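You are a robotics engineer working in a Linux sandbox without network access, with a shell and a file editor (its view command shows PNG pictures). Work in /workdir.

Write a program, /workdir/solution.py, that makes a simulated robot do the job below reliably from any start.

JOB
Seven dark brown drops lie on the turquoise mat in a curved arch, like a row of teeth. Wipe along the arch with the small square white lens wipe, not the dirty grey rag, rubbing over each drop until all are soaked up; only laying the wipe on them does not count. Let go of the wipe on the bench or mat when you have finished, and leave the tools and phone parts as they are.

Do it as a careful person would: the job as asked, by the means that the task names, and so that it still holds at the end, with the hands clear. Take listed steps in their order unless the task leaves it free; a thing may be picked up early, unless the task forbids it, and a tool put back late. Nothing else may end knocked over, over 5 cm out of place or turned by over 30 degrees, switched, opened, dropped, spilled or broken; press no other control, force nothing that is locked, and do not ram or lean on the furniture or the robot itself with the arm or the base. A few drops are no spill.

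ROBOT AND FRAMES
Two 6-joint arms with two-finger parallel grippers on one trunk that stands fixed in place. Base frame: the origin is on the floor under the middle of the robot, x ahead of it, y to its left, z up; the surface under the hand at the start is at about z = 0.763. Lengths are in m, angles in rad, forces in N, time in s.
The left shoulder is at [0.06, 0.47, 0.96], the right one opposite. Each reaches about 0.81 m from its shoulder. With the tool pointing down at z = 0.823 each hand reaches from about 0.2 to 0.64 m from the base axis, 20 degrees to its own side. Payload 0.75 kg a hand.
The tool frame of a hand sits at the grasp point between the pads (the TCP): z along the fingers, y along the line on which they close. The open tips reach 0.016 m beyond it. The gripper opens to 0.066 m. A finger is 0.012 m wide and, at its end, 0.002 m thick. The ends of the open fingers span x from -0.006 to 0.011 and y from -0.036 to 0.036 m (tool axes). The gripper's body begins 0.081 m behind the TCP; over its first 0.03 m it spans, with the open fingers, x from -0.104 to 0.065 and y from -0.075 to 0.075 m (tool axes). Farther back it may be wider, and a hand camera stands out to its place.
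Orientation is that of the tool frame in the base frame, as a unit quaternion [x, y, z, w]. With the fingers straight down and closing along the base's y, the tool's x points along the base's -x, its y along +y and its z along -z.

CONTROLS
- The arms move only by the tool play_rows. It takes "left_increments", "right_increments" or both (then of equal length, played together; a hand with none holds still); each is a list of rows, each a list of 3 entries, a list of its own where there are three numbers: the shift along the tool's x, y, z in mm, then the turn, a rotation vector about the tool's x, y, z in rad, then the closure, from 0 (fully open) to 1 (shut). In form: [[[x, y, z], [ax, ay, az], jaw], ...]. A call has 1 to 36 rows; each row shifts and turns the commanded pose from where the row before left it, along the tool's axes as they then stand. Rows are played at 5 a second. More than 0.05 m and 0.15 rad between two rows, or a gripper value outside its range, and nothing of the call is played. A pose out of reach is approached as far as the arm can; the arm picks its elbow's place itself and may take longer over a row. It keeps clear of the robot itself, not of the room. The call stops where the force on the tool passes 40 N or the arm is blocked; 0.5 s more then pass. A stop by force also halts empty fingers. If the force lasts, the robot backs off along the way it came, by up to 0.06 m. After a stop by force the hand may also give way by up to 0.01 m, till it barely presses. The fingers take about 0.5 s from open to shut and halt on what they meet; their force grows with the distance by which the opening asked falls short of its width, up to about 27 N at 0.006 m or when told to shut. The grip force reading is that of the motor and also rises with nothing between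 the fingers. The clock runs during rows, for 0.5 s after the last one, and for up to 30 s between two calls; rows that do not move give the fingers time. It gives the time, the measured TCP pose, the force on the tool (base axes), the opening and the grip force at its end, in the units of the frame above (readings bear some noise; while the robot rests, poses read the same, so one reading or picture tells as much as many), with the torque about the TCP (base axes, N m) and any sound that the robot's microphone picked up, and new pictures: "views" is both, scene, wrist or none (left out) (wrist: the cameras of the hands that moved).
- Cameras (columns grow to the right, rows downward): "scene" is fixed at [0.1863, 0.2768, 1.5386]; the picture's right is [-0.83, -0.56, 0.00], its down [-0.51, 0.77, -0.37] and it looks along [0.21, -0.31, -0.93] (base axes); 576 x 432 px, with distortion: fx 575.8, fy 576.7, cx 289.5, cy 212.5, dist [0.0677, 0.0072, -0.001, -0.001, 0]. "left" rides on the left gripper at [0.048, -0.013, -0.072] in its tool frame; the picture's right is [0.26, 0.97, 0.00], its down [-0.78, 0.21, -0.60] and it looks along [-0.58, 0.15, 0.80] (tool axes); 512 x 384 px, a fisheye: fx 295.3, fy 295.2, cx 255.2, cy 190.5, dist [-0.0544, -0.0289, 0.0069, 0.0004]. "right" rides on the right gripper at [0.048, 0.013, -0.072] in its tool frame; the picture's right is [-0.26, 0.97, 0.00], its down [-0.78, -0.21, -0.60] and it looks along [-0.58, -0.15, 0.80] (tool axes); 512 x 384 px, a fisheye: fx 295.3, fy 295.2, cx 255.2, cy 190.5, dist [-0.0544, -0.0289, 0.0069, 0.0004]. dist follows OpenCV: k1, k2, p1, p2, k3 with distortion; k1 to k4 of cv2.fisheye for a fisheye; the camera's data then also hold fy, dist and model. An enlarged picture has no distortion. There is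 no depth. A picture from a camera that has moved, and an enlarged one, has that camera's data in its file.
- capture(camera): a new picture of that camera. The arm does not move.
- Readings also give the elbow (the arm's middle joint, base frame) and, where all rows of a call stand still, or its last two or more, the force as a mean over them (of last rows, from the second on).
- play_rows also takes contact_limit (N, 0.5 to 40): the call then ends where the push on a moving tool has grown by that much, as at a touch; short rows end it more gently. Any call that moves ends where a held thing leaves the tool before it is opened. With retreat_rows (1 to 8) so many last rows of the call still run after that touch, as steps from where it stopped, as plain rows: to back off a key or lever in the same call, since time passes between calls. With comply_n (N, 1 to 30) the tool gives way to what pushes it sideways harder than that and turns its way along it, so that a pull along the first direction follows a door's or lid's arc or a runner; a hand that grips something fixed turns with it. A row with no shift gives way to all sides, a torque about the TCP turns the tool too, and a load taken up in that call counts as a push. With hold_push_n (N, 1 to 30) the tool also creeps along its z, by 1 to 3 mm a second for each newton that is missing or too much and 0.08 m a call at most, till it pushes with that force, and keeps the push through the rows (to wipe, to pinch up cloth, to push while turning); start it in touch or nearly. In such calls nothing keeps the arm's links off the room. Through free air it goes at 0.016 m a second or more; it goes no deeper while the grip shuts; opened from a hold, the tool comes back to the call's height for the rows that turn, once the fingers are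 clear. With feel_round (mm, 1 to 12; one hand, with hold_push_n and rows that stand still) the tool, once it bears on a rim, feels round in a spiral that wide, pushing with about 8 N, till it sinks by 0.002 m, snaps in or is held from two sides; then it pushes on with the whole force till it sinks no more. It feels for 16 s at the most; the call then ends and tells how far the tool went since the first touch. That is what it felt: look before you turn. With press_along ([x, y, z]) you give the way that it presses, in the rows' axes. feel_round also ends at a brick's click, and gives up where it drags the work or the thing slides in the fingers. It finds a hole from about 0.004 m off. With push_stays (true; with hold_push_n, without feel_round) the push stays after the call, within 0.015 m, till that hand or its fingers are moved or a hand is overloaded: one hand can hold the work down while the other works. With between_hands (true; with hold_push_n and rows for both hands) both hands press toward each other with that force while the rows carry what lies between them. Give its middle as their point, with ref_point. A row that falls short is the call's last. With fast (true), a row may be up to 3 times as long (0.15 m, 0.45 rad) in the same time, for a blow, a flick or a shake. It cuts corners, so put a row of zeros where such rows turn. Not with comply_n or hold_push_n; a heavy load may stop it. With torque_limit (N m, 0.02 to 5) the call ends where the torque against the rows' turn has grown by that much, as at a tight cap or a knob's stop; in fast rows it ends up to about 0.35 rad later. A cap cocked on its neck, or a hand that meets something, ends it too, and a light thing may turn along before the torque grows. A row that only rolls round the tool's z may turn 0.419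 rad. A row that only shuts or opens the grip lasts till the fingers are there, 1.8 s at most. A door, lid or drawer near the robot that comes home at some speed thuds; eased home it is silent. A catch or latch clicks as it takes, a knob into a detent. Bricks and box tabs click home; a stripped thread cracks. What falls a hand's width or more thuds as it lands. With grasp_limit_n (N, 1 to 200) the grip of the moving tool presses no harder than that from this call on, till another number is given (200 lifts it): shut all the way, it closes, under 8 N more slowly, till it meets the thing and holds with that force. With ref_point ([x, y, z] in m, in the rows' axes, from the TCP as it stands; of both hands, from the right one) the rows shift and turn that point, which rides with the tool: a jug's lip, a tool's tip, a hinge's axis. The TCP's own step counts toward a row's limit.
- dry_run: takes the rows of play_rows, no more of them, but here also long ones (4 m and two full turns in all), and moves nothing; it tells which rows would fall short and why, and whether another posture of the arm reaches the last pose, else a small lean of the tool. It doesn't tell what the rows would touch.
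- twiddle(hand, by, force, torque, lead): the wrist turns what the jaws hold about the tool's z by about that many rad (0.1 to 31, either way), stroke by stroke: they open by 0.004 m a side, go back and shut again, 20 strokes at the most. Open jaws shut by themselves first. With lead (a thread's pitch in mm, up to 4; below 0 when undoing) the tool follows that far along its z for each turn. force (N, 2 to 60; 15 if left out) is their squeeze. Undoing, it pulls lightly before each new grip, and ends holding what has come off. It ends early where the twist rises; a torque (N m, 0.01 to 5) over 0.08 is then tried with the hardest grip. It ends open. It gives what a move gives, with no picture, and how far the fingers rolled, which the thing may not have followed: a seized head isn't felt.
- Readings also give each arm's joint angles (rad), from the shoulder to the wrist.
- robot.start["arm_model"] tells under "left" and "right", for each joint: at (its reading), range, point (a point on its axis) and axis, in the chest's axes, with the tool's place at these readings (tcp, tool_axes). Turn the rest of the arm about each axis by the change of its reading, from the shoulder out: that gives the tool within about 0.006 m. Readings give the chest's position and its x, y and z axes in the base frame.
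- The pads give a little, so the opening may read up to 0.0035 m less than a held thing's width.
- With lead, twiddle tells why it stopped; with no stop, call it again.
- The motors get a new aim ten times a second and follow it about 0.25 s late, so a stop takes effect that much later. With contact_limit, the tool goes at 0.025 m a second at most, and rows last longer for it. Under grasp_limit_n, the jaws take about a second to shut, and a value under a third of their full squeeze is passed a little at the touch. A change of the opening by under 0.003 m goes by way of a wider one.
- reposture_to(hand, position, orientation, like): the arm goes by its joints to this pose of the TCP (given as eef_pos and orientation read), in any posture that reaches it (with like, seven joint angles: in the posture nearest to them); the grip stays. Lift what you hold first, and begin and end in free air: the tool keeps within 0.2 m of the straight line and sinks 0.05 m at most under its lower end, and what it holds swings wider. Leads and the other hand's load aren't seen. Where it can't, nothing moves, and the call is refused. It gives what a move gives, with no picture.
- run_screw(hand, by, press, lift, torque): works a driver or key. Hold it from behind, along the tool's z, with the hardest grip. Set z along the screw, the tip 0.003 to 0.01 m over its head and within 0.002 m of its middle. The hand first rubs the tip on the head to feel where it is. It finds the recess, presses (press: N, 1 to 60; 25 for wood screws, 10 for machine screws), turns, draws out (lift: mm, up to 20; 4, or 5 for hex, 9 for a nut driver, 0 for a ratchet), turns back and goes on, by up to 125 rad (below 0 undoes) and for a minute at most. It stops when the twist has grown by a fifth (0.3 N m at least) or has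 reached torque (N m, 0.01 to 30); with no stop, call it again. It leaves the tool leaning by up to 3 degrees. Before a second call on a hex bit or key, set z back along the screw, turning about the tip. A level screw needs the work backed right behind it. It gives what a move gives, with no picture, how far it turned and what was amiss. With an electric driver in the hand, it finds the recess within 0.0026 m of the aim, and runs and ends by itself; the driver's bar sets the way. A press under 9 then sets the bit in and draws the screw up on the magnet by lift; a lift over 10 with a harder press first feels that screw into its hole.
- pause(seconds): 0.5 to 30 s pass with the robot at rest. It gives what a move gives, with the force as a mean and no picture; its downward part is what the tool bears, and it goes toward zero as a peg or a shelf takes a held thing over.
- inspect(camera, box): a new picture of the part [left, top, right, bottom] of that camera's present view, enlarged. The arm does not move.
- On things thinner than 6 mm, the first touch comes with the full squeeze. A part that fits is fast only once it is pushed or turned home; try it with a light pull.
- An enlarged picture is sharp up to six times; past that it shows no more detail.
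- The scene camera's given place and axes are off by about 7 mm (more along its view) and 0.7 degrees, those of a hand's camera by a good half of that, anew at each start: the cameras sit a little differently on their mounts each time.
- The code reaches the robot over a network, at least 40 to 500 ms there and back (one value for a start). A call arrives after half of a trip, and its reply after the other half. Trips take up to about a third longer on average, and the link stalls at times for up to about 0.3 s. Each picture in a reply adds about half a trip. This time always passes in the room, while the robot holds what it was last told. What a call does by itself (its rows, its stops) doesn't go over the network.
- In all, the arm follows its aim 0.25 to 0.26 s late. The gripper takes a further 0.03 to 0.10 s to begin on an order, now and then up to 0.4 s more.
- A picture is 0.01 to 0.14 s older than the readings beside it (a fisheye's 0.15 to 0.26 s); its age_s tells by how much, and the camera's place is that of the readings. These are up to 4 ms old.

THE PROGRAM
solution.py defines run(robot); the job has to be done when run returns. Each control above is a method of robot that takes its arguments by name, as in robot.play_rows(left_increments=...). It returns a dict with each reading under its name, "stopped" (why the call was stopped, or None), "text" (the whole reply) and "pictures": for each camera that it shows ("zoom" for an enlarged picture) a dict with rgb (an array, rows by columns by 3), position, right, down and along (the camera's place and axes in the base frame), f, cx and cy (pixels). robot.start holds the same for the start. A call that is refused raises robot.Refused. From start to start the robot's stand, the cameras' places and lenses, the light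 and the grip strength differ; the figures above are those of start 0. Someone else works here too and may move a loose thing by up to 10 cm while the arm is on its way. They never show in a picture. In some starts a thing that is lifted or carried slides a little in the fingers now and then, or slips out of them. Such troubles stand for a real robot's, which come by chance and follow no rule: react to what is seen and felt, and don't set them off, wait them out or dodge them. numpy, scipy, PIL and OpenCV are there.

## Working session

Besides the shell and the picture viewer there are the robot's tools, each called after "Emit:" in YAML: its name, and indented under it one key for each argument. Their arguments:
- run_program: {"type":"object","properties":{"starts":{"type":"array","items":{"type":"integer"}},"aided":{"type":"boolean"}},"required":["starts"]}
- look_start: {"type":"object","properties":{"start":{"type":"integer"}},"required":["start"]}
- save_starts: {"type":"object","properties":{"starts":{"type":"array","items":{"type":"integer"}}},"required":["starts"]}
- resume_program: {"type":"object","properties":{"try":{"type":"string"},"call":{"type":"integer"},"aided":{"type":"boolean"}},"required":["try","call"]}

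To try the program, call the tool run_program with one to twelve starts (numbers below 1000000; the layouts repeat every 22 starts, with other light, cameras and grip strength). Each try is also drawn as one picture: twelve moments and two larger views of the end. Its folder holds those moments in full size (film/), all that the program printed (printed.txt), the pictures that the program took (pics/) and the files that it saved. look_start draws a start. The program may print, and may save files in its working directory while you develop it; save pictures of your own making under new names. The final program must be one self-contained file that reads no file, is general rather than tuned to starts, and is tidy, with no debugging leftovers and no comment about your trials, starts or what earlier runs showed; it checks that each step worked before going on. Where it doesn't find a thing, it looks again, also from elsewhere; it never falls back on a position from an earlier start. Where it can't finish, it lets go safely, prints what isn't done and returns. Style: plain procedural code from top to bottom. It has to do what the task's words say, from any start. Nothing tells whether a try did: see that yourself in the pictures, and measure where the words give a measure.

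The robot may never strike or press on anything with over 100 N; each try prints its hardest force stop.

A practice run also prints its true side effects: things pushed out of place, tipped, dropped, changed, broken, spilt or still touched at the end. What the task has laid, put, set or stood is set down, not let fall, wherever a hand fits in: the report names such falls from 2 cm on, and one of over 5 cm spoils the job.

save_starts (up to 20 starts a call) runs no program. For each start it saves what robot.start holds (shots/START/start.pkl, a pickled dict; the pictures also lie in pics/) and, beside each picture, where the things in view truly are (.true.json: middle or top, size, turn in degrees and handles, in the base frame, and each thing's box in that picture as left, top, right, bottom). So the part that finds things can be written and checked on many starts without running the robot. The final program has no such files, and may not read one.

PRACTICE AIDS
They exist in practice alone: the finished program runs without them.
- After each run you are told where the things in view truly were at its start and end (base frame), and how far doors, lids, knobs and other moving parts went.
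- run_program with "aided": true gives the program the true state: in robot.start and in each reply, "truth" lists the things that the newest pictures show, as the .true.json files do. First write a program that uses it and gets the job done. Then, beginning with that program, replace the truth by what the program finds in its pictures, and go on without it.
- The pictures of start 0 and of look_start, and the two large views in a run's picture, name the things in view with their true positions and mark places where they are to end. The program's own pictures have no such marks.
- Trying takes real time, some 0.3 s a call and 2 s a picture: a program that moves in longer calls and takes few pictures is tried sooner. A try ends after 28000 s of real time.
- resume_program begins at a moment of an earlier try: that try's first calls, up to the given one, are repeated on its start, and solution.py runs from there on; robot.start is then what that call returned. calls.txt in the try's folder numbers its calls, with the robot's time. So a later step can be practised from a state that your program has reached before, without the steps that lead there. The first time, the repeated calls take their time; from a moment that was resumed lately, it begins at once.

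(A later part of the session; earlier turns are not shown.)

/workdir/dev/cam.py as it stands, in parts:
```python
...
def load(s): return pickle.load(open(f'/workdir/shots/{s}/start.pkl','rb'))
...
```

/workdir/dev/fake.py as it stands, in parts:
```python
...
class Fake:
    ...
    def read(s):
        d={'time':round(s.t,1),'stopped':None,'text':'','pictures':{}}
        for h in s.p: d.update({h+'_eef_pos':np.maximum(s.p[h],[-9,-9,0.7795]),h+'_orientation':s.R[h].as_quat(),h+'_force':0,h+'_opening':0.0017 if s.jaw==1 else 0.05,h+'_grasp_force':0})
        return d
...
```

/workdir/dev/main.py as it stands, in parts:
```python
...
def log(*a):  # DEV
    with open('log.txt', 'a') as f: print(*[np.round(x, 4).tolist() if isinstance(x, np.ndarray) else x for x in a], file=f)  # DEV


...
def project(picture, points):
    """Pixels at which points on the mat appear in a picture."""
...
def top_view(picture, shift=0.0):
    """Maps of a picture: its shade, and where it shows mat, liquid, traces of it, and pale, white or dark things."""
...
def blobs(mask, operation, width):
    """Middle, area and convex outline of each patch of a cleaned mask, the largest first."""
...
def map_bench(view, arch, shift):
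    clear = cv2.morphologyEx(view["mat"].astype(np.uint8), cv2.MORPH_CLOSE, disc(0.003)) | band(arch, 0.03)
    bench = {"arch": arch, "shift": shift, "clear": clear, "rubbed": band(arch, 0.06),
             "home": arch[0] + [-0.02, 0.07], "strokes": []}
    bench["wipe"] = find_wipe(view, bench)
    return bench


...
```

```bash
cd /workdir; for f in e4 e6 e7 e8 e10 e11 e12 x3 x4 x6; do echo "=== $f"; cat dev/$f.py | cut -c1-180; done; cat dev/tint.py; cat dev/build.py
```

```text
=== e4
def run(robot):
    v=which(robot,TABLE); print('variant',v)
    L,S,c,D,mid=setup(robot)
    A=down(np.radians(-14))
    path=np.array([D[0]+0.5*(D[0]-D[1]),*D,D[-1]+0.5*(D[-1]-D[-2])])
    jaw=[0.3,0.05,0.3,0.3,0.68,0.68][v]
    g=c+[0.008,0]
    go(L,[*g,0.86],A,jaw); go(L,[*g,0.795],tol=0.004)
    touch(L,4); side(S,c)
    if v in (0,1,5):
        slide(L,(c+path[0])/2,3); side(S,tcp(L))
        for q in path:
            slide(L,q,3); side(S,q)
        look(L)
        play(L,[[0,0,0]]*2,hold_push_n=3)
        slide(L,path[-1]+[-0.025,0.02],3); side(S,tcp(L))
        lift(L,0.05); side(S,tcp(L))
    else:
        for j in np.linspace(jaw,1,5)[1:]:
            play(L,[[0,0,0]],jaw=float(j),hold_push_n=4,**({'grasp_limit_n':4} if v==2 else {})); show('close',L)
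        z0=tcp(L)[2]; side(S,c)
        lift(L,0.035); side(S,c)
        if v==2:
            go(L,[*path[0],0.815]); go(L,[*path[0],z0+0.005],tol=0.002); show('hover',L)
            for q in path[1:]:
                d=np.array([*q,z0+0.005])-tcp(L); d[2]*=0.5
                play(L,line(d,0.004)); show('hov',L); side(S,q)
        if v==3:
            for q in D:
                go(L,[*q,0.815]); go(L,[*q,0.79],tol=0.003); touch(L,2); robot.pause(seconds=2); side(S,q); lift(L,0.035)
        if v==4:
            go(L,[*path[0],0.815]); go(L,[*path[0],0.79],tol=0.004); touch(L,1)
            for q in path[1:]:
                slide(L,q,1,dwell=5); side(S,q)
        look(L); lift(L,0.05); side(S,tcp(L))
    away(L,c,mid,robot)
=== e6
def pinch(L,g,A,jaw0=0.25,push=5):
    for k,roll in enumerate([0,0.05,-0.05,0.09,-0.09]):
        B=A@Rot.from_rotvec([roll,0,0]).as_matrix()
        go(L,[*g,0.82],B,jaw0); go(L,[*g,0.795],tol=0.004)
        touch(L,push)
        play(L,[[0,0,0]]*2,jaw=1.0,hold_push_n=push); show('close',L)
        if L['now']['stopped']: play(L,[[0,0,0]]*2,jaw=1.0,hold_push_n=push); show('close2',L)
        z0=tcp(L)[2]
        lift(L,0.03)
        if L['now']['left_opening']>0.0006: log('PINCHED',k); return z0
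    log('NO PINCH'); return None
def sweep(L,path,push):
    go(L,[*path[0],0.82]); go(L,[*path[0],0.79],tol=0.004); touch(L,push); L.pop('T',None)
    for q in path[1:]: slide(L,q,push)
    lift(L,0.05)
def run(robot):
    v=which(robot,TABLE); log('variant',v)
    L,S,c,D,mid=setup(robot)
    A=down(np.radians(-14))
    path=np.array([D[0]+0.7*(D[0]-D[1]),*D,D[-1]+0.5*(D[-1]-D[-2])])
    if v in (0,1):
        z0=pinch(L,c+[0.005,0],A)
        sweep(L,path,2); away(L,c,mid,robot)
        if v==0:
            for k in range(4):
                go(L,[*mid,0.82]); go(L,[*mid,0.79],tol=0.004); touch(L,2)
                for rep in range(3):
                    t=np.linspace(0,4*np.pi,36); P=np.stack([0.035*np.sin(t),0.055*np.sin(t/2*1)],-1) if rep==1 else np.stack([0.04*np.sin(t),0.065*(np.cos(t)-1)+0.065*np.minimum(t
                    P=np.vstack([P[:-1],[0,0]])
                    play(L,[[*d,0] for d in np.diff(P,axis=0)],hold_push_n=2); show('rub',L)
                side(S,tcp(L)); lift(L,0.05); away(L,c,mid,robot)
        else:
            for k in range(2):
                for _ in range(8): robot.pause(seconds=30)
                zoom(robot,'scene',mid,0.08)
                sweep(L,path[::-1],2); side(S,tcp(L)); away(L,c,mid,robot)
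    if v==2:
        z0=pinch(L,c+[-0.003,-0.018],A,jaw0=0.3)
        play(L,[[0,0,0]],grasp_limit_n=2); show('lim',L); side(S,tcp(L))
        go(L,[mid[0]-0.005,c[1]-0.03,z0+0.012],down(0),tol=0.003); side(S,tcp(L))
        for y in np.arange(c[1]-0.05,D[-1][1]-0.03,-0.02):
            go(L,[mid[0]-0.005,y,z0+0.012],step=0.004,tol=0.006); show('drag',L); side(S,tcp(L)+[0,0.02,0])
        go(L,[*L['aim'][:2],L['aim'][2]],jaw=0.3); lift(L,0.05); away(L,c,mid,robot)
        robot.pause(seconds=20); zoom(robot,'scene',mid,0.08)
    if v==3:
        z0=pinch(L,c+[0.005,0],A)
        play(L,[[0,0,0]],grasp_limit_n=1); show('lim',L); side(S,tcp(L))
        go(L,[*path[0],0.82]); go(L,[*path[0],z0+0.007],tol=0.003)
        for q in path[1:]:
            go(L,[*q,z0+0.007],step=0.004,tol=0.005); robot.pause(seconds=2); show('hov',L); side(S,q)
        lift(L,0.05); away(L,c,mid,robot)
=== e7
def run(robot):
    mid=[0.41,0.115]
    for k in range(6):
        for _ in range(10): robot.pause(seconds=30)
        zoom(robot,'scene',mid,0.08)
    L=new_arm(robot,'left'); L['jaw']=0.65
    g=np.array([0.42,0.05])
    go(L,[*g,0.85],down(0)); go(L,[*g,0.80],tol=0.003);  go(L,[*g,0.7835],tol=0.0015,step=0.004); show('low',L)
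    play(L,[[0,0,0]]*2,jaw=1.0,grasp_limit_n=3); show('close',L)
    go(L,[*g,0.80],step=0.004); show('up',L)
    go(L,[0.40,0.03,0.86],step=0.005); show('up',L)
    away(L,np.array([0.39,0.24]),mid,robot)
    for g in ([0.388,0.158],[0.445,0.113]):
        go(L,[*g,0.87]); go(L,[*g,0.82],tol=0.003,step=0.01);  go(L,[*g,0.786],tol=0.002,step=0.004); robot.pause(seconds=10); lift(L,0.07)
    away(L,np.array([0.39,0.24]),mid,robot)
=== e8
def pinch(L,g,A,jaw0=0.25,push=5):
    for k,roll in enumerate([0,0.05,-0.05,0.09,-0.09]):
        B=A@Rot.from_rotvec([roll,0,0]).as_matrix()
        go(L,[*g,0.82],B,jaw0); go(L,[*g,0.795],tol=0.004)
        touch(L,push)
        play(L,[[0,0,0]]*2,jaw=1.0,hold_push_n=push); show('close',L)
        if L['now']['stopped']: play(L,[[0,0,0]]*2,jaw=1.0,hold_push_n=push); show('close2',L)
        z0=tcp(L)[2]
        lift(L,0.03)
        if L['now']['left_opening']>0.0006: log('PINCHED',k); return z0
    log('NO PINCH'); return None
def sweep(L,path,push):
    go(L,[*path[0],0.82]); go(L,[*path[0],0.79],tol=0.004); touch(L,push); L.pop('T',None)
    for q in path[1:]: slide(L,q,push)
    lift(L,0.05)

def slow(L,path,push,S,dwell=0):
    go(L,[*path[0],0.82]); go(L,[*path[0],0.79],tol=0.004); touch(L,push); L.pop('T',None)
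    for q in path[1:]: slide(L,q,push,step=0.002,dwell=dwell)
    side(S,tcp(L))
    lift(L,0.05)
def run(robot):
    v=which(robot,TABLE); log('variant',v)
    L,S,c,D,mid=setup(robot)
    A=down(np.radians(-14))
    path=np.array([D[0]+0.7*(D[0]-D[1]),*D,D[-1]+0.5*(D[-1]-D[-2])])
    z0=pinch(L,c+[0.005,0],A)
    slow(L,path[:5],2,S,3); away(L,c,mid,robot)
    if v in (0,1):
        o=np.array([c[0]-0.025,c[1]-0.045])
        for k in range(2):
            go(L,[*o,0.82]); go(L,[*o,0.79],tol=0.004); touch(L,[2,5][v])
            for rep in range(8):
                t=np.linspace(0,1,37); P=np.stack([0.03*np.sin(2*np.pi*t),0.055*np.sin(2*np.pi*4*t)*0.9],-1)
                play(L,[[*d,0] for d in np.diff(P,axis=0)],hold_push_n=[2,5][v]); show('rub',L)
            side(S,tcp(L)); lift(L,0.05); away(L,c,o,robot)
            slow(L,path[4:],2,S,3); away(L,c,mid,robot)
    else:
        if v==3:
            go(L,[c[0]-0.02,c[1]-0.03,0.83]); go(L,[c[0]-0.02,c[1]-0.03,0.80],tol=0.004)
        for k in range(30):
            robot.pause(seconds=30)
            if k%10==9: side(S,tcp(L))
        slow(L,path[4:],2,S,3); away(L,c,mid,robot)
=== e10
def run(robot):
    L=new_arm(robot,'left'); L['jaw']=1.0
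    c=np.array([0.34,0.24]); mid=np.array([0.345,0.14]); off=np.array([0.0115,-0.0146])
    P=survey(L,c,mid,off,'start')
    def near(P,p):
        Q=P[P[:,0]>0.3*P[0,0]]; return Q[np.argmin(np.linalg.norm(Q[:,2:]-p,axis=1)),2:]
    p=near(P,[0.3275,0.157]); u=np.array([0,1.])
    land(L,p-0.025*u,2); stroke(L,[p+0.05*u],2,step=0.002); robot.capture(camera='left'); lift(L,0.05); P=survey(L,c,mid,off,'slow')
    p=near(P,p+0.02*u)
    land(L,p-0.025*u,2); stroke(L,[p+0.05*u],2,step=0.009); lift(L,0.05); P=survey(L,c,mid,off,'quick')
    p=near(P,p+0.02*u)
    land(L,p,2); t=np.linspace(0,1,200)[:,None]; a=t*2*np.pi*5
    stroke(L,p+0.012*np.minimum(1,8*t)*np.hstack([np.cos(a),np.sin(a)])+t*np.array([-0.03,0]),2,lead=0.008); lift(L,0.05); P=survey(L,c,mid,off,'circles')
    p=near(P,[0.3965,0.117])
    land(L,p,2); robot.capture(camera='left')
    for k in range(5):
        lift(L,0.015); go(L,[*p,0.787],tol=0.004); touch(L,2,first=4)
    lift(L,0.05); P=survey(L,c,mid,off,'dab')
    p=near(P,[0.3965,0.117]); u=np.array([-1.,0])
    land(L,p-0.015*u,2); stroke(L,[p+0.06*u],2,step=0.003); robot.capture(camera='left'); lift(L,0.05); P=survey(L,c,mid,off,'slow -x')
=== e11
def drag(L,P,z,step=0.004):
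    R=resample([L['aim'],*[[*p,z] for p in P]],step); d=list(np.diff(R,axis=0))
    for i in range(0,len(d),36): play(L,d[i:i+36])
    show('drag',L)
def run(robot):
    L=new_arm(robot,'left'); L['jaw']=1.0; L['aim']+=[-0.0019,-0.0043,-0.0018]; L['axes']=down(0)
    c=np.array([0.39,0.24]); mid=np.array([0.395,0.13]); off=np.array([0.0152,0.012]); z=0.7925
    robot.capture(camera='left')
    drag(L,[(0.416,0.025),(0.405,0.01),(0.385,0.003),(0.365,0.01),(0.352,0.03),(0.35,0.06)],z); robot.capture(camera='left'); robot.capture(camera='right')
    drag(L,[(0.35,0.22)],z); robot.capture(camera='left'); robot.capture(camera='right')
    go(L,[0.35,0.24,0.88],step=0.01); survey(L,c,mid,off,'U')
    go(L,[0.42,0.0,0.88]); go(L,[0.42,0.015,0.85],step=0.01); go(L,[0.42,0.06,z],step=0.005); robot.capture(camera='left'); robot.capture(camera='right')
    drag(L,[(0.42,0.17),(0.39,0.22),(0.37,0.25)],z-0.003); robot.capture(camera='left'); robot.capture(camera='right')
    go(L,[0.37,0.26,0.88],step=0.01); survey(L,c,mid,off,'back')
    go(L,[0.42,0.0,0.88]); go(L,[0.42,0.015,0.85],step=0.01); go(L,[0.42,0.06,z],step=0.005)
    drag(L,[(0.42,0.17),(0.39,0.22),(0.37,0.25)],z-0.006); robot.capture(camera='left')
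    go(L,[0.37,0.26,0.88],step=0.01); survey(L,c,mid,off,'back2')
=== e12
def run(robot):
    L=new_arm(robot,'left'); L['jaw']=1.0; L['aim']+=[-0.0019,-0.0043,-0.0018]; L['axes']=down(0); z=0.7925
    robot.capture(camera='left')
    R=resample([L['aim'],*[[*p,z] for p in [(0.416,0.025),(0.405,0.01),(0.385,0.003),(0.365,0.01),(0.352,0.03),(0.35,0.06)]]],0.004); d=list(np.diff(R,axis=0))
    log(len(d))
    for i in range(0,len(d),36):
        r=play(L,d[i:i+36]); log(r['text']); log([k for k in r])
=== x3
def close(robot):
    robot.inspect(camera="left", box=[140, 40, 380, 220])
def run(robot):
    arm, bench = resumed(robot)
    P = find_puddles(arm, bench)
    for (middle, area), way, step in ((P[0], np.array([-1.0, 0.0]), 0.001), (P[1], np.array([0.0, 1.0]), 0.002)):
        start = middle + [0.008, 0] - 0.012 * way
        rise(arm, HOP_Z); move(arm, [*start, HOP_Z], DOWN); robot.pause(seconds=0.5); close(robot)
        touch_down(arm, start, 2); close(robot)
        for k in range(4):
            slide(arm, np.array([start + 0.025 * k * way, start + 0.025 * (k + 1) * way]), step); close(robot)
        find_puddles(arm, bench)
    robot.pause(seconds=30); find_puddles(arm, bench)
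=== x4
def run(robot):
    arm, bench = resumed(robot)
    bench["wet"] = bench["wet"] | (bench["clear"] & np.uint8(np.linalg.norm(GRID - bench["arch"].mean(0) + [0.03, 0], axis=2) < 0.07))
    P = find_puddles(arm, bench)
    for (middle, area), way, step in ((P[1], np.array([0.0, 1.0]), 0.03), (P[0], np.array([0.0, 1.0]), 0.015), (P[2], np.array([-1.0, 0.0]), 0.03)):
        start = middle + [0.008, 0] - 0.03 * way
        if way[0]: start = middle + [0.025, 0]
        rise(arm, HOP_Z); touch_down(arm, start, 2)
        slide(arm, np.array([start, start + 0.11 * way]), step)
        find_puddles(arm, bench)
    robot.pause(seconds=30); find_puddles(arm, bench)
=== x6
def loop(arm, bench, offset, lane, speeds, end=0.085):
    arch = bench["arch"]; across = unit(arch[0] - arch[-1]); inward = left_of(across)
    line = arch + offset * unit(arch - (arch[0] + arch[-1]) / 2)
    turn = np.radians([0, 30, 60, 90])[:, None]
    bend = line[-1] + (lane - 0.025) * inward + 0.025 * (np.sin(turn) * inward + (1 - np.cos(turn)) * across)
    path = np.array([line[0] + 0.02 * inward, *line, *bend, arch[0] + lane * inward, arch[0] + lane * inward + end * across])
    rub(arm, bench, path, [speeds[0]] * (len(line) + 2) + [speeds[1]] * 4 + [speeds[2], speeds[3]][-1:])
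    bench["rubbed"] += band(path[len(line):] - BULK * inward, 0.03)
def run(robot):
    arm, bench = resumed(robot)
    loop(arm, bench, 0.004, 0.03, (0.018, 0.015, 0, 0.04)); find_puddles(arm, bench)
    loop(arm, bench, 0.010, 0.06, (0.012, 0.018, 0, 0.045)); find_puddles(arm, bench)
    robot.pause(seconds=30); find_puddles(arm, bench)
import sys,glob,numpy as np,cv2
from PIL import Image
for d in sys.argv[1:]:
  for f in sorted(glob.glob(d+'/pics/*zoom.png'),key=lambda f:int(f.split('/')[-1].split('_')[0])):
    im=np.array(Image.open(f).convert('RGB')).astype(float)
    if im.shape[1]<570: continue
    s=im[100:260,20:130]; R,G,B=s.transpose(2,0,1)
    m=cv2.erode(((R>G)&(G>B)&(R>120)&(B>0.45*R)&(R>1.15*B)).astype(np.uint8),np.ones((3,3)))>0
    if m.sum()<20: continue
    p=s[m]; top=p[p[:,0]>np.percentile(p[:,0],50)]
    mat=np.median(im[280:320,150:220].reshape(-1,3),0)
    print(f[5:],m.sum(),np.median(top,0),'B/R %.3f G/R %.3f'%(np.median(top[:,2]/top[:,0]),np.median(top[:,1]/top[:,0])),mat)
"""build.py EXP RUN: solution.py = main.py without run() + bench data of an earlier run + experiment"""
import sys,re,glob,json,ast,base64,numpy as np,cv2
from PIL import Image
sys.path.insert(0,'/workdir/dev'); import main as M
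def lp(f):
    j=json.load(open(f[:-4]+'.json')); p={k:(np.array(v) if isinstance(v,list) else v) for k,v in j.items()}
    p['rgb']=np.array(Image.open(f).convert('RGB')); return p
s=open('/workdir/dev/main.py').read(); s=s[:s.index('def run(robot)')]
d='/workdir/runs/'+sys.argv[2]; L=open(d+'/log.txt').read().splitlines()
shift=re.search(r'shift (\[.*?\])',[l for l in L if l.startswith('seen')][0]).group(1)
arch=[l for l in L if l.startswith('arch [')][0][5:]
S=np.array(ast.literal_eval(shift)); A=np.array(ast.literal_eval(arch))
b=M.map_bench(M.top_view(lp(d+'/pics/003_scene.png'),S),A+S,S); cv2.imwrite('/tmp/clear.png',b['clear']*255)
png=base64.b64encode(cv2.imencode('.png',b['clear'],[cv2.IMWRITE_PNG_BILEVEL,1])[1]).decode()
s+='''
def resumed(robot, jaw=1.0, yaw=0.0):
    import base64
    log("arch", np.array(%s)); log("seen shift", np.array(%s))
    arm = new_arm(robot, "left"); arm["jaw"] = jaw; shift = np.array(%s); arch = np.array(%s) + shift
    robot.start["pictures"] = robot.capture(camera="scene")["pictures"]
    clear = cv2.imdecode(np.frombuffer(base64.b64decode("%s"), np.uint8), 0) > 0
    return arm, map_bench({"mat": clear, "pale": clear & False}, arch, shift)
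'''%(arch,shift,shift,arch,png)
open('/workdir/solution.py','w').write(s+open('/workdir/dev/'+sys.argv[1]).read())
```

```bash
cd /workdir; grep -n 'RUB_SPEED\|rub(arm, bench, path' dev/main_v3.py dev/main_v4.py dev/main_v2.py | cut -c1-200; grep -E '^(SURVEY|STROKE)' runs/034_start7/log.txt | cut -c1-160; python dev/ov.py 034_start7 035_start7 | tail -1
```

```text
dev/main_v3.py:19:RUB_SPEED = 0.022                       # a faster wipe skims over the liquid
dev/main_v3.py:358:def rub(arm, bench, path, speeds):
dev/main_v3.py:378:    for lane, speed in ((0.055, RUB_SPEED), (0.035, 0.6 * RUB_SPEED)):
dev/main_v3.py:381:        speeds = [RUB_SPEED] + [speed] * (len(line) + 1) + [RUB_SPEED] * len(bend)
dev/main_v3.py:382:        if not rub(arm, bench, path, speeds):
dev/main_v3.py:445:            if not rub(arm, bench, path, [RUB_SPEED] * len(path)):
dev/main_v3.py:456:        glide(arm, path, [RUB_SPEED] * 2)
dev/main_v4.py:20:RUB_SPEED = 0.025                       # the speed at which the robot plays long rows under a contact limit
dev/main_v4.py:259:    points, steps = marks[:, :2], np.where(marks[:, 2] < 0.99 * RUB_SPEED, marks[:, 2] / 5, 0.03)
dev/main_v4.py:362:def rub(arm, bench, path, speeds, lead):
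dev/main_v4.py:394:    if not rub(arm, bench, path, SOAK_SPEED, SIDEWAYS):
dev/main_v4.py:399:    if not rub(arm, bench, path, np.where(np.arange(len(path)) < 6, SOAK_SPEED, RUB_SPEED), SIDEWAYS):
dev/main_v4.py:402:    return rub(arm, bench, round_the_arch(bench, 3, 6, 0.006, 0.04), RUB_SPEED, SIDEWAYS)
dev/main_v4.py:485:                rub(arm, bench, path, RUB_SPEED, IN_LINE)
dev/main_v4.py:493:        glide(arm, path, [RUB_SPEED] * 2)
dev/main_v2.py:315:def rub(arm, bench, path):
SURVEY area 568 [(153, 0.349, 0.062), (152, 0.391, 0.087), (148, 0.374, 0.067), (114, 0.396, 0.111)]
SURVEY area 297 [(159, 0.31, 0.09), (126, 0.35, 0.069), (7, 0.391, 0.089), (5, 0.325, 0.048)]
SURVEY area 332 [(154, 0.31, 0.094), (122, 0.35, 0.069), (49, 0.404, 0.095), (7, 0.381, 0.064)]
STROKE [0.3098, 0.0936] 154 to [0.3736, 0.2596] cost 90.3
STROKE [0.3501, 0.069] 122 to [0.2817, 0.2569] cost 80.0
STROKE [0.404, 0.0951] 49 to [0.2951, 0.0318] cost 14.3
SURVEY area 335 [(177, 0.311, 0.092), (149, 0.343, 0.076), (9, 0.412, 0.095)]
STROKE [0.3106, 0.0919] 177 to [0.3744, 0.258] cost 115.8
STROKE [0.3429, 0.0765] 149 to [0.2855, 0.2736] cost 101.1
STROKE [0.4122, 0.095] 9 to [0.3912, 0.0082] cost 7.8
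SURVEY area 282 [(259, 0.31, 0.09), (23, 0.34, 0.08)]
STROKE [0.3098, 0.0902] 259 to [0.3736, 0.2563] cost 198.8
STROKE [0.3403, 0.0801] 23 to [0.3186, 0.2032] cost 4.3
SURVEY area 271 [(244, 0.311, 0.09), (27, 0.337, 0.076)]
/035_start7/3 n 5 area 115 aOD 102 near sites 5
```

View /tmp/o.png

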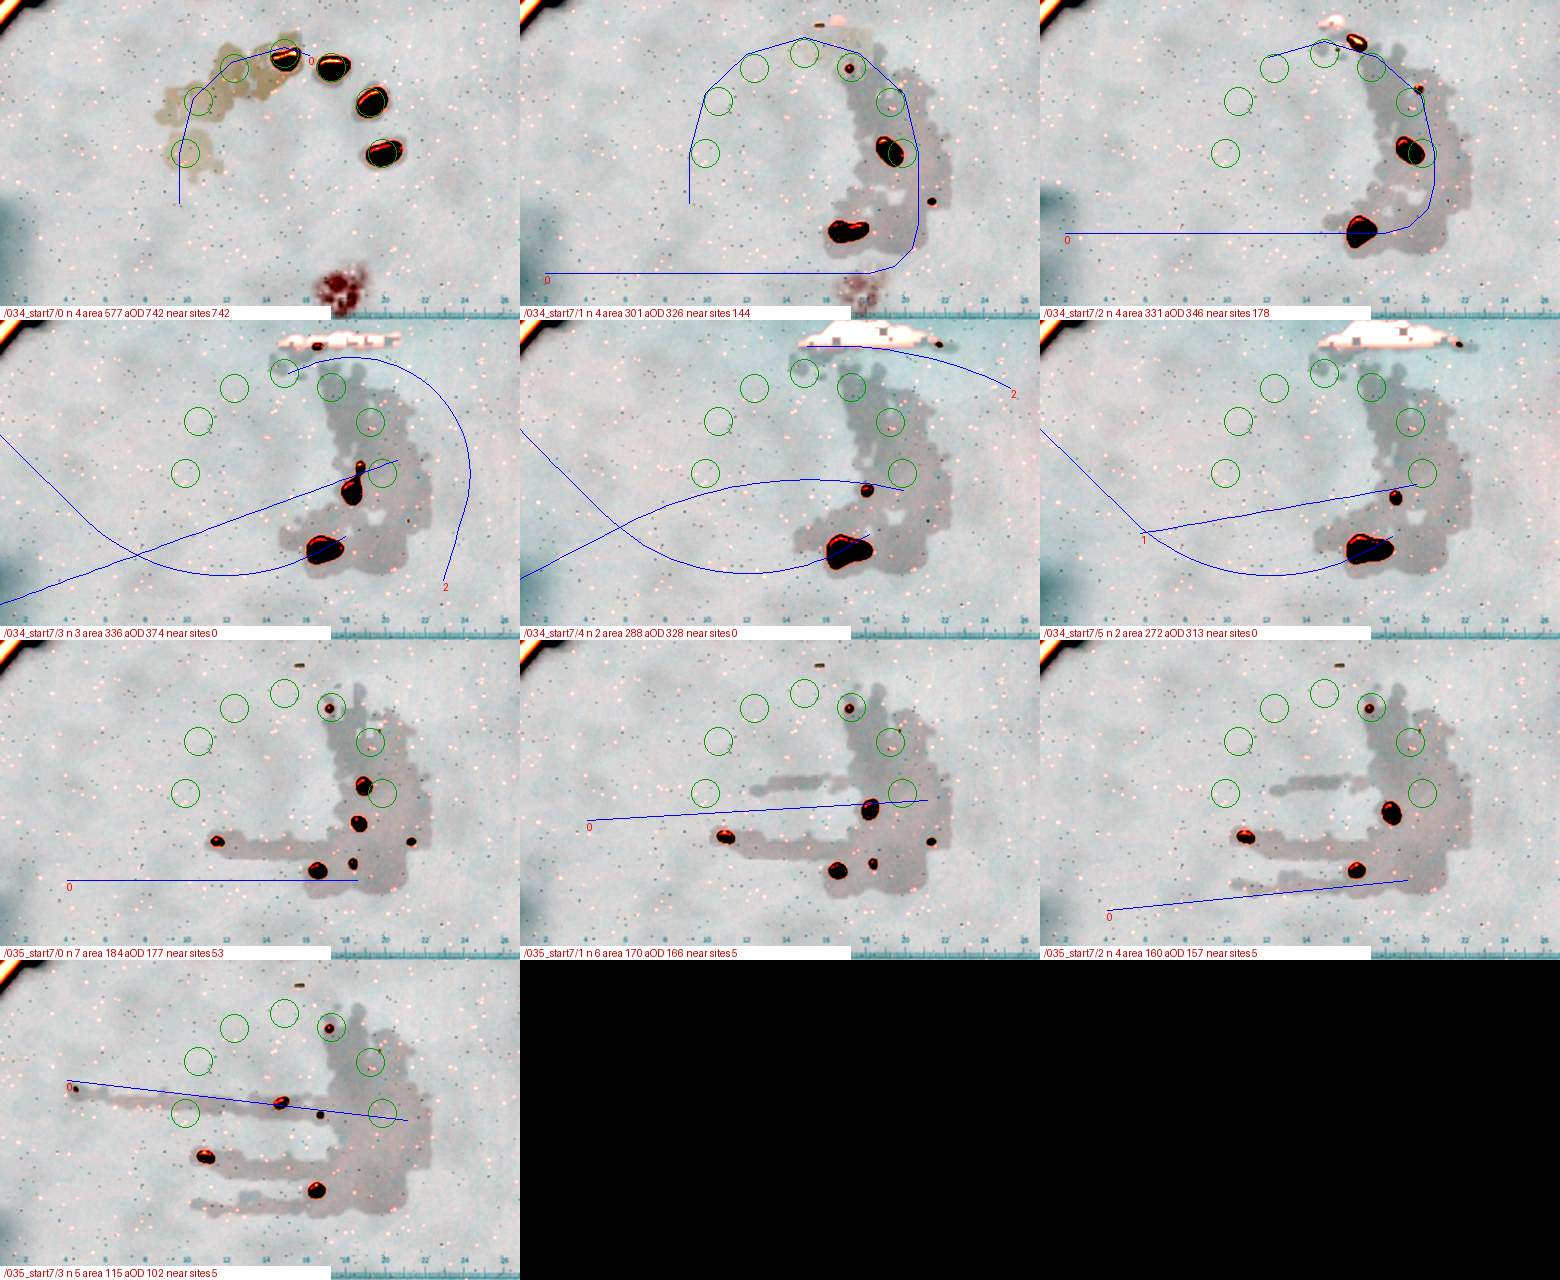

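```bash
cd /workdir; ls runs/039_start13/pics/*.png | tail -8; python - <<'E'
import glob,pickle,numpy as np
from PIL import Image
fs=sorted(glob.glob('/workdir/runs/039_start13/pics/*.png'),key=lambda f:int(f.split('/')[-1].split('_')[0]))
fs=[f for f in fs if int(f.split('/')[-1].split('_')[0])>65 and 'zoom' not in f][:5]; print(fs)
O=Image.new('RGB',(576*3,432*2))
for i,f in enumerate(fs): O.paste(Image.open(f),(576*(i%3),432*(i//3)))
O.save('/tmp/a.png')
s=pickle.load(open('/workdir/shots/0/start.pkl','rb')); m=s['arm_model']['left']
print(m if not isinstance(m,dict) else {k:v for k,v in m.items()})
E
grep -A12 'STROKE \[0.3792' runs/039_start13/log.txt | grep -v GLIDE | cut -c1-170
```

```text
runs/039_start13/pics/081_zoom.png
runs/039_start13/pics/101_left.png
runs/039_start13/pics/104_left.png
runs/039_start13/pics/110_left.png
runs/039_start13/pics/116_scene.png
runs/039_start13/pics/118_scene.png
runs/039_start13/pics/120_scene.png
runs/039_start13/pics/122_scene.png
['/workdir/runs/039_start13/pics/101_left.png', '/workdir/runs/039_start13/pics/104_left.png', '/workdir/runs/039_start13/pics/110_left.png', '/workdir/runs/039_start13/pics/116_scene.png', '/workdir/runs/039_start13/pics/118_scene.png']
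{'at': [0.49707, 0.09041, 0.0, 1.85127, 0.00052, 1.21196, 0.49515], 'range': [[-3.05433, 3.05433], [-1.81514, 1.22173], [0.0, 0.0], [0.03491, 3.10669], [-3.05433, 3.05433], [-1.8326, 2.19911], [-3.05433, 3.05433]], 'point': [[0.06, 0.47, -0.048], [0.06, 0.47, 0.0], [0.06, 0.47, 0.0], [0.1359, 0.4288, 0.2934], [0.2998, 0.3399, 0.2209], [0.3817, 0.2955, 0.1846], [0.3806, 0.296, 0.0799]], 'axis': [[0.0, 0.0, -1.0], [0.4768, 0.879, 0.0], [0.0, 0.0, 0.0], [0.4768, 0.879, 0.0], [-0.8192, 0.4444, 0.3625], [0.4767, 0.8791, -0.0004], [0.0108, -0.0053, 0.9999]], 'slides': [False, False, False, False, False, False, False], 'tcp': [0.3796, 0.2966, -0.0151], 'tool_axes': [[-1.0, 0.0009, 0.01], [0.001, 1.0, 0.0053], [-0.01, 0.0053, -0.9999]]}
STROKE [0.3792, 0.0627] 24 heading 260 to [0.2844, 0.0298] cost 15.4
    23  t 170.2 [0.3877, 0.1035, 0.8345] [-2.0, -7.0, -0.0] [-0.0, -0.0, -1.75] F [-11.4, 13.6, 1.7] open 0.0014   
    5  t 171.8 [0.3848, 0.0762, 0.7816] [-4.0, -9.0, -8.0] [-0.0, -0.0, -1.75] F [-14.7, 22.2, 14.5] open 0.0016   
    28  t 177.8 [0.2949, 0.0323, 0.7814] [-23.0, 1.0, 3.0] [-0.0, -0.0, -3.5] F [-8.8, 14.8, 0.9] open 0.0001 stopped in row 27 (left hand): the held thing left the tool;
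    4  t 179.2 [0.2944, 0.0363, 0.8165] [1.0, -4.0, 18.0] [0.01, -0.02, -3.49] F [-1.1, 2.5, -8.5] open 0.0001   
    26  t 185.1 [0.2957, 0.0345, 0.8213] [-1.0, -2.0, 13.0] [0.0, 0.0, 0.0] F [-0.2, 0.7, -6.8] open 0.0001   
    4  t 186.5 [0.2993, 0.0276, 0.7977] [-4.0, 5.0, -9.0] [0.0, 0.0, 0.0] F [2.1, -6.0, 5.6] open 0.0001   
    3  t 188.0 [0.2993, 0.0277, 0.7966] [-4.0, 5.0, -8.0] [0.0, 0.0, 0.0] F [2.7, -6.4, 5.2] open 0.0133   
    3  t 189.4 [0.299, 0.028, 0.7961] [-4.0, 4.0, -7.0] [0.0, 0.0, 0.0] F [1.0, -3.2, 4.3] open 0.033   
    6  t 191.3 [0.296, 0.0354, 0.8517] [-1.0, -3.0, 17.0] [0.0, 0.0, 0.0] F [-2.5, 2.8, -9.4] open 0.0661   
    1  t 192.1 [0.2997, 0.0333, 0.8564] [0.0, -1.0, 13.0] [0.0, 0.0, 0.0] F [-5.4, 7.3, -6.4] open 0.0661   
wipe [0.2949, 0.0323] hand camera [0.3458, 0.0638]
```

View /tmp/a.png

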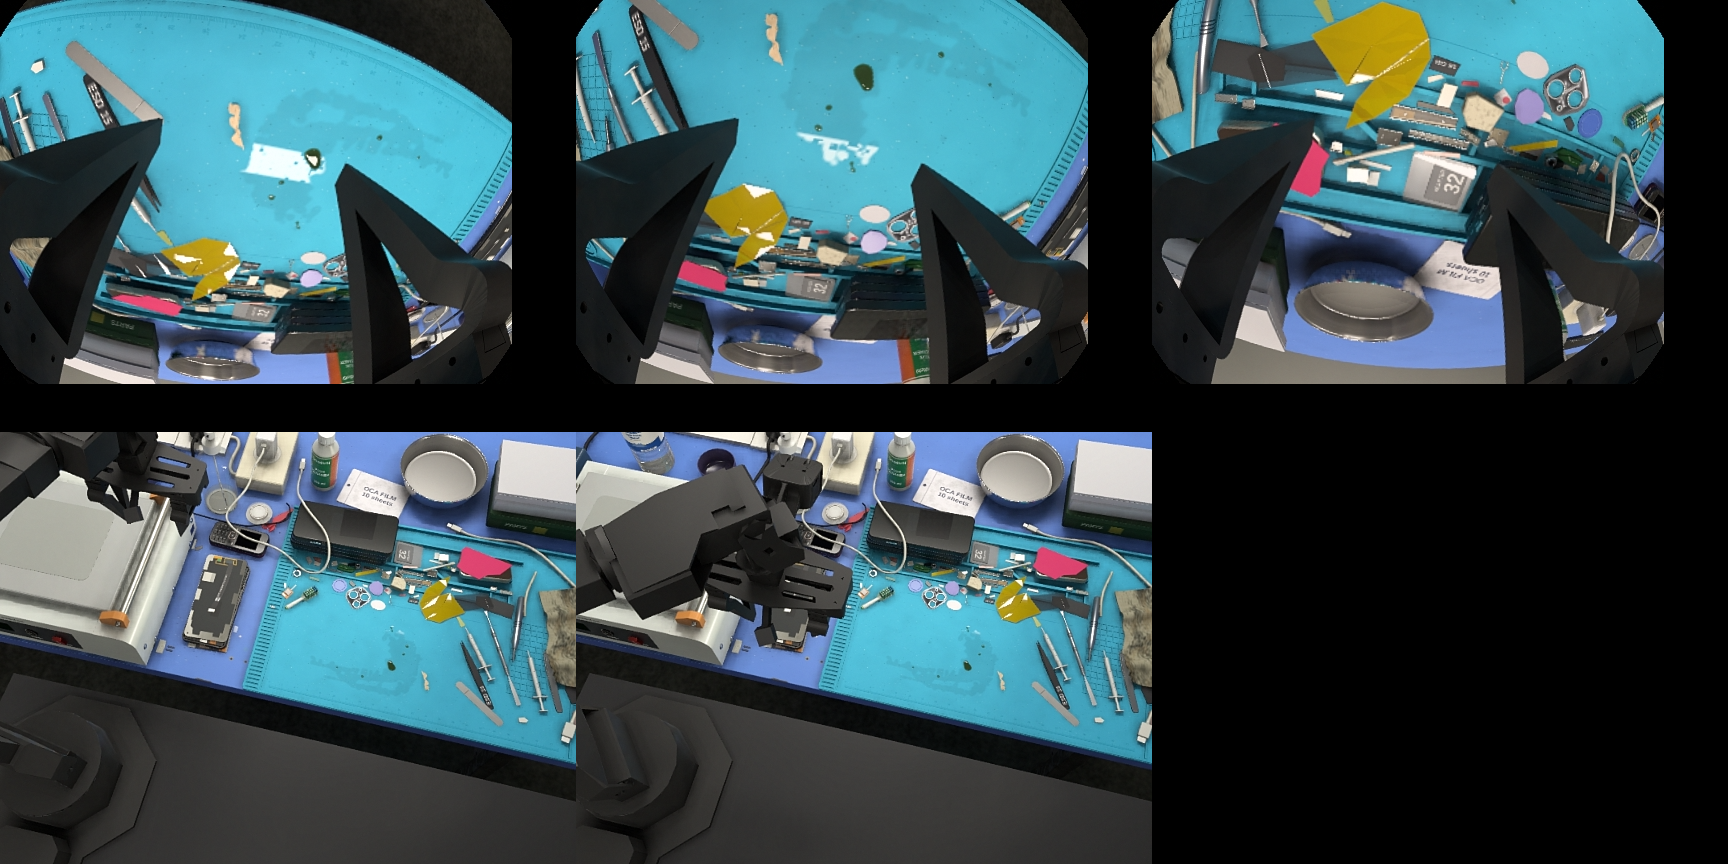

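```bash
cd /workdir; cat > /tmp/tan.py <<'E'
import sys,glob,json,re,ast,numpy as np,cv2
sys.path.insert(0,'/workdir/dev')
import main as M
from PIL import Image
def lp(f):
    j=json.load(open(f[:-4]+'.json')); p={k:(np.array(v) if isinstance(v,list) else v) for k,v in j.items()}
    p['rgb']=np.array(Image.open(f).convert('RGB')); return p
for d in sorted(glob.glob('/workdir/runs/03[89]_*')):
    L=open(d+'/log.txt').read().splitlines()
    shift=np.array(ast.literal_eval(re.search(r'shift (\[.*?\])',[l for l in L if l.startswith('seen')][0]).group(1)))
    arch=np.array(ast.literal_eval([l for l in L if l.startswith('arch [')][0][5:]))+shift
    b=M.map_bench(M.top_view(lp(d+'/pics/003_scene.png'),shift),arch,shift)
    key=lambda f:int(f.split('/')[-1].split('_')[0])
    lf=sorted(glob.glob(d+'/pics/*left.png'),key=key); sf=sorted(glob.glob(d+'/pics/*scene.png'),key=key)
    for f,sh in [(lf[2],0),(lf[-1],0),(sf[-1],shift)]+([(lf[-3],0)] if d.endswith('9_start13') else []):
        p=lp(f); px=M.project(p,M.GRID-sh).astype(np.float32)
        c=cv2.GaussianBlur(cv2.remap(p['rgb'].astype(np.float32),px[...,0],px[...,1],cv2.INTER_LINEAR),(0,0),1.0)
        v=M.top_view(p,sh); out=[]
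        for m,a,h in M.blobs(v['pale']&(b['clear']>0),cv2.MORPH_OPEN,0.003)[:3]:
            k=(cv2.fillConvexPoly(np.zeros_like(b['clear']),h,1)>0)&v['pale']; q=c[k]
            out.append((m.round(3).tolist(),round(a*1e6),np.median(q,0).round().tolist(),np.percentile(q[:,0]/q[:,2],[25,50,90]).round(2).tolist()))
        print(d[-11:],f.split('/')[-1],out)
E
python /tmp/tan.py
```

```text
/038_start1 014_left.png [([0.34, 0.244], 6395, [241.0, 247.0, 241.0], [1.0, 1.0, 1.01]), ([0.333, 0.198], 549, [235.0, 242.0, 236.0], [1.0, 1.0, 1.01]), ([0.502, 0.228], 162, [126.0, 137.0, 131.0], [0.93, 0.97, 1.04])]
/038_start1 141_left.png [([0.585, 0.022], 960, [126.0, 132.0, 122.0], [0.94, 0.99, 1.07]), ([0.321, 0.234], 282, [195.0, 182.0, 152.0], [1.23, 1.35, 1.37]), ([0.588, 0.037], 138, [142.0, 159.0, 161.0], [0.85, 0.9, 0.96])]
/038_start1 145_scene.png [([0.321, 0.239], 297, [207.0, 203.0, 175.0], [0.98, 1.16, 1.37])]
038_start10 014_left.png [([0.351, 0.244], 6537, [255.0, 255.0, 255.0], [1.0, 1.0, 1.0]), ([0.429, 0.257], 242, [242.0, 250.0, 251.0], [0.94, 0.98, 1.0]), ([0.516, 0.281], 186, [177.0, 193.0, 193.0], [0.89, 0.93, 0.97])]
038_start10 164_left.png [([0.346, 0.239], 454, [198.0, 186.0, 160.0], [1.15, 1.28, 1.36]), ([0.516, 0.283], 167, [168.0, 180.0, 179.0], [0.9, 0.95, 0.99]), ([0.512, 0.221], 130, [157.0, 165.0, 163.0], [0.92, 0.95, 1.0])]
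038_start10 167_scene.png [([0.346, 0.237], 440, [200.0, 208.0, 182.0], [0.98, 1.15, 1.35])]
038_start13 015_left.png [([0.34, 0.239], 6334, [255.0, 255.0, 253.0], [1.0, 1.01, 1.04]), ([0.595, -0.013], 473, [193.0, 84.0, 121.0], [1.24, 1.66, 1.95]), ([0.316, 0.198], 145, [254.0, 255.0, 248.0], [0.99, 1.02, 1.04])]
038_start13 143_left.png [([0.405, 0.07], 365, [217.0, 254.0, 255.0], [0.83, 0.85, 0.87]), ([0.334, 0.222], 352, [178.0, 161.0, 136.0], [1.21, 1.42, 1.5]), ([0.575, 0.032], 176, [154.0, 156.0, 141.0], [1.01, 1.09, 1.17])]
038_start13 146_scene.png [([0.332, 0.225], 324, [160.0, 172.0, 158.0], [0.9, 1.01, 1.27]), ([0.408, 0.093], 94, [209.0, 252.0, 255.0], [0.81, 0.82, 0.83]), ([0.407, 0.073], 24, [206.0, 252.0, 255.0], [0.8, 0.81, 0.83])]
/038_start4 014_left.png [([0.347, 0.254], 5784, [254.0, 255.0, 254.0], [1.0, 1.0, 1.03]), ([0.417, 0.263], 198, [211.0, 223.0, 215.0], [0.95, 0.99, 1.03]), ([0.428, 0.278], 134, [194.0, 172.0, 150.0], [1.11, 1.22, 1.62])]
/038_start4 146_left.png [([0.353, 0.243], 294, [211.0, 193.0, 160.0], [1.21, 1.4, 1.45]), ([0.419, 0.261], 204, [213.0, 223.0, 217.0], [0.95, 0.99, 1.02]), ([0.492, 0.229], 158, [153.0, 164.0, 157.0], [0.95, 0.98, 1.02])]
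/038_start4 149_scene.png [([0.356, 0.244], 326, [191.0, 190.0, 166.0], [0.96, 1.15, 1.45])]
039_start10 014_left.png [([0.35, 0.245], 6639, [255.0, 255.0, 255.0], [1.0, 1.0, 1.0]), ([0.429, 0.257], 236, [243.0, 251.0, 252.0], [0.94, 0.98, 1.0]), ([0.52, 0.288], 119, [185.0, 199.0, 199.0], [0.9, 0.94, 0.97])]
039_start10 275_left.png [([0.347, 0.235], 220, [186.0, 178.0, 154.0], [1.19, 1.31, 1.37]), ([0.517, 0.284], 175, [167.0, 181.0, 180.0], [0.9, 0.94, 0.97]), ([0.424, 0.259], 125, [242.0, 249.0, 251.0], [0.95, 0.97, 0.99])]
039_start10 278_scene.png [([0.346, 0.233], 241, [185.0, 200.0, 179.0], [0.95, 1.14, 1.43])]
039_start13 015_left.png [([0.34, 0.239], 6314, [255.0, 255.0, 253.0], [1.0, 1.0, 1.04]), ([0.595, -0.014], 495, [192.0, 84.0, 121.0], [1.23, 1.65, 1.95]), ([0.316, 0.198], 165, [254.0, 255.0, 247.0], [0.99, 1.02, 1.04])]
039_start13 110_left.png [([0.514, -0.121], 355, [159.0, 170.0, 158.0], [0.98, 1.07, 1.16]), ([0.454, -0.112], 274, [143.0, 144.0, 148.0], [0.93, 0.97, 1.0]), ([0.408, 0.254], 232, [174.0, 181.0, 173.0], [0.97, 1.03, 1.07])]
039_start13 122_scene.png [([0.327, 0.027], 175, [175.0, 189.0, 173.0], [0.89, 0.99, 1.17])]
039_start13 101_left.png [([0.346, 0.063], 835, [243.0, 255.0, 255.0], [0.93, 0.95, 0.96]), ([0.53, 0.107], 548, [148.0, 141.0, 135.0], [1.09, 1.1, 1.11]), ([0.602, -0.076], 480, [143.0, 142.0, 135.0], [1.02, 1.04, 1.13])]
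/039_start2 014_left.png [([0.386, 0.234], 6466, [255.0, 255.0, 255.0], [1.0, 1.0, 1.0]), ([0.639, -0.044], 712, [225.0, 75.0, 126.0], [1.65, 1.8, 1.84]), ([0.542, 0.221], 83, [150.0, 165.0, 165.0], [0.88, 0.91, 0.96])]
/039_start2 196_left.png [([0.644, -0.04], 174, [148.0, 84.0, 112.0], [1.19, 1.42, 1.71]), ([0.367, 0.215], 170, [187.0, 175.0, 154.0], [1.11, 1.28, 1.35]), ([0.553, 0.221], 58, [151.0, 161.0, 158.0], [0.92, 0.95, 0.98])]
/039_start2 199_scene.png [([0.368, 0.216], 141, [166.0, 171.0, 159.0], [0.91, 1.04, 1.25])]
/039_start3 015_left.png [([0.387, 0.188], 6486, [224.0, 228.0, 224.0], [1.0, 1.0, 1.01]), ([0.546, 0.223], 268, [128.0, 140.0, 139.0], [0.88, 0.92, 0.97]), ([0.627, -0.042], 267, [121.0, 128.0, 122.0], [0.97, 1.03, 1.07])]
/039_start3 197_left.png [([0.625, -0.037], 890, [132.0, 137.0, 130.0], [0.9, 0.99, 1.06]), ([0.545, 0.213], 605, [136.0, 150.0, 150.0], [0.88, 0.91, 0.95]), ([0.449, 0.007], 228, [179.0, 217.0, 223.0], [0.8, 0.81, 0.83])]
/039_start3 200_scene.png [([0.379, 0.175], 149, [188.0, 201.0, 183.0], [0.92, 1.04, 1.25])]
```

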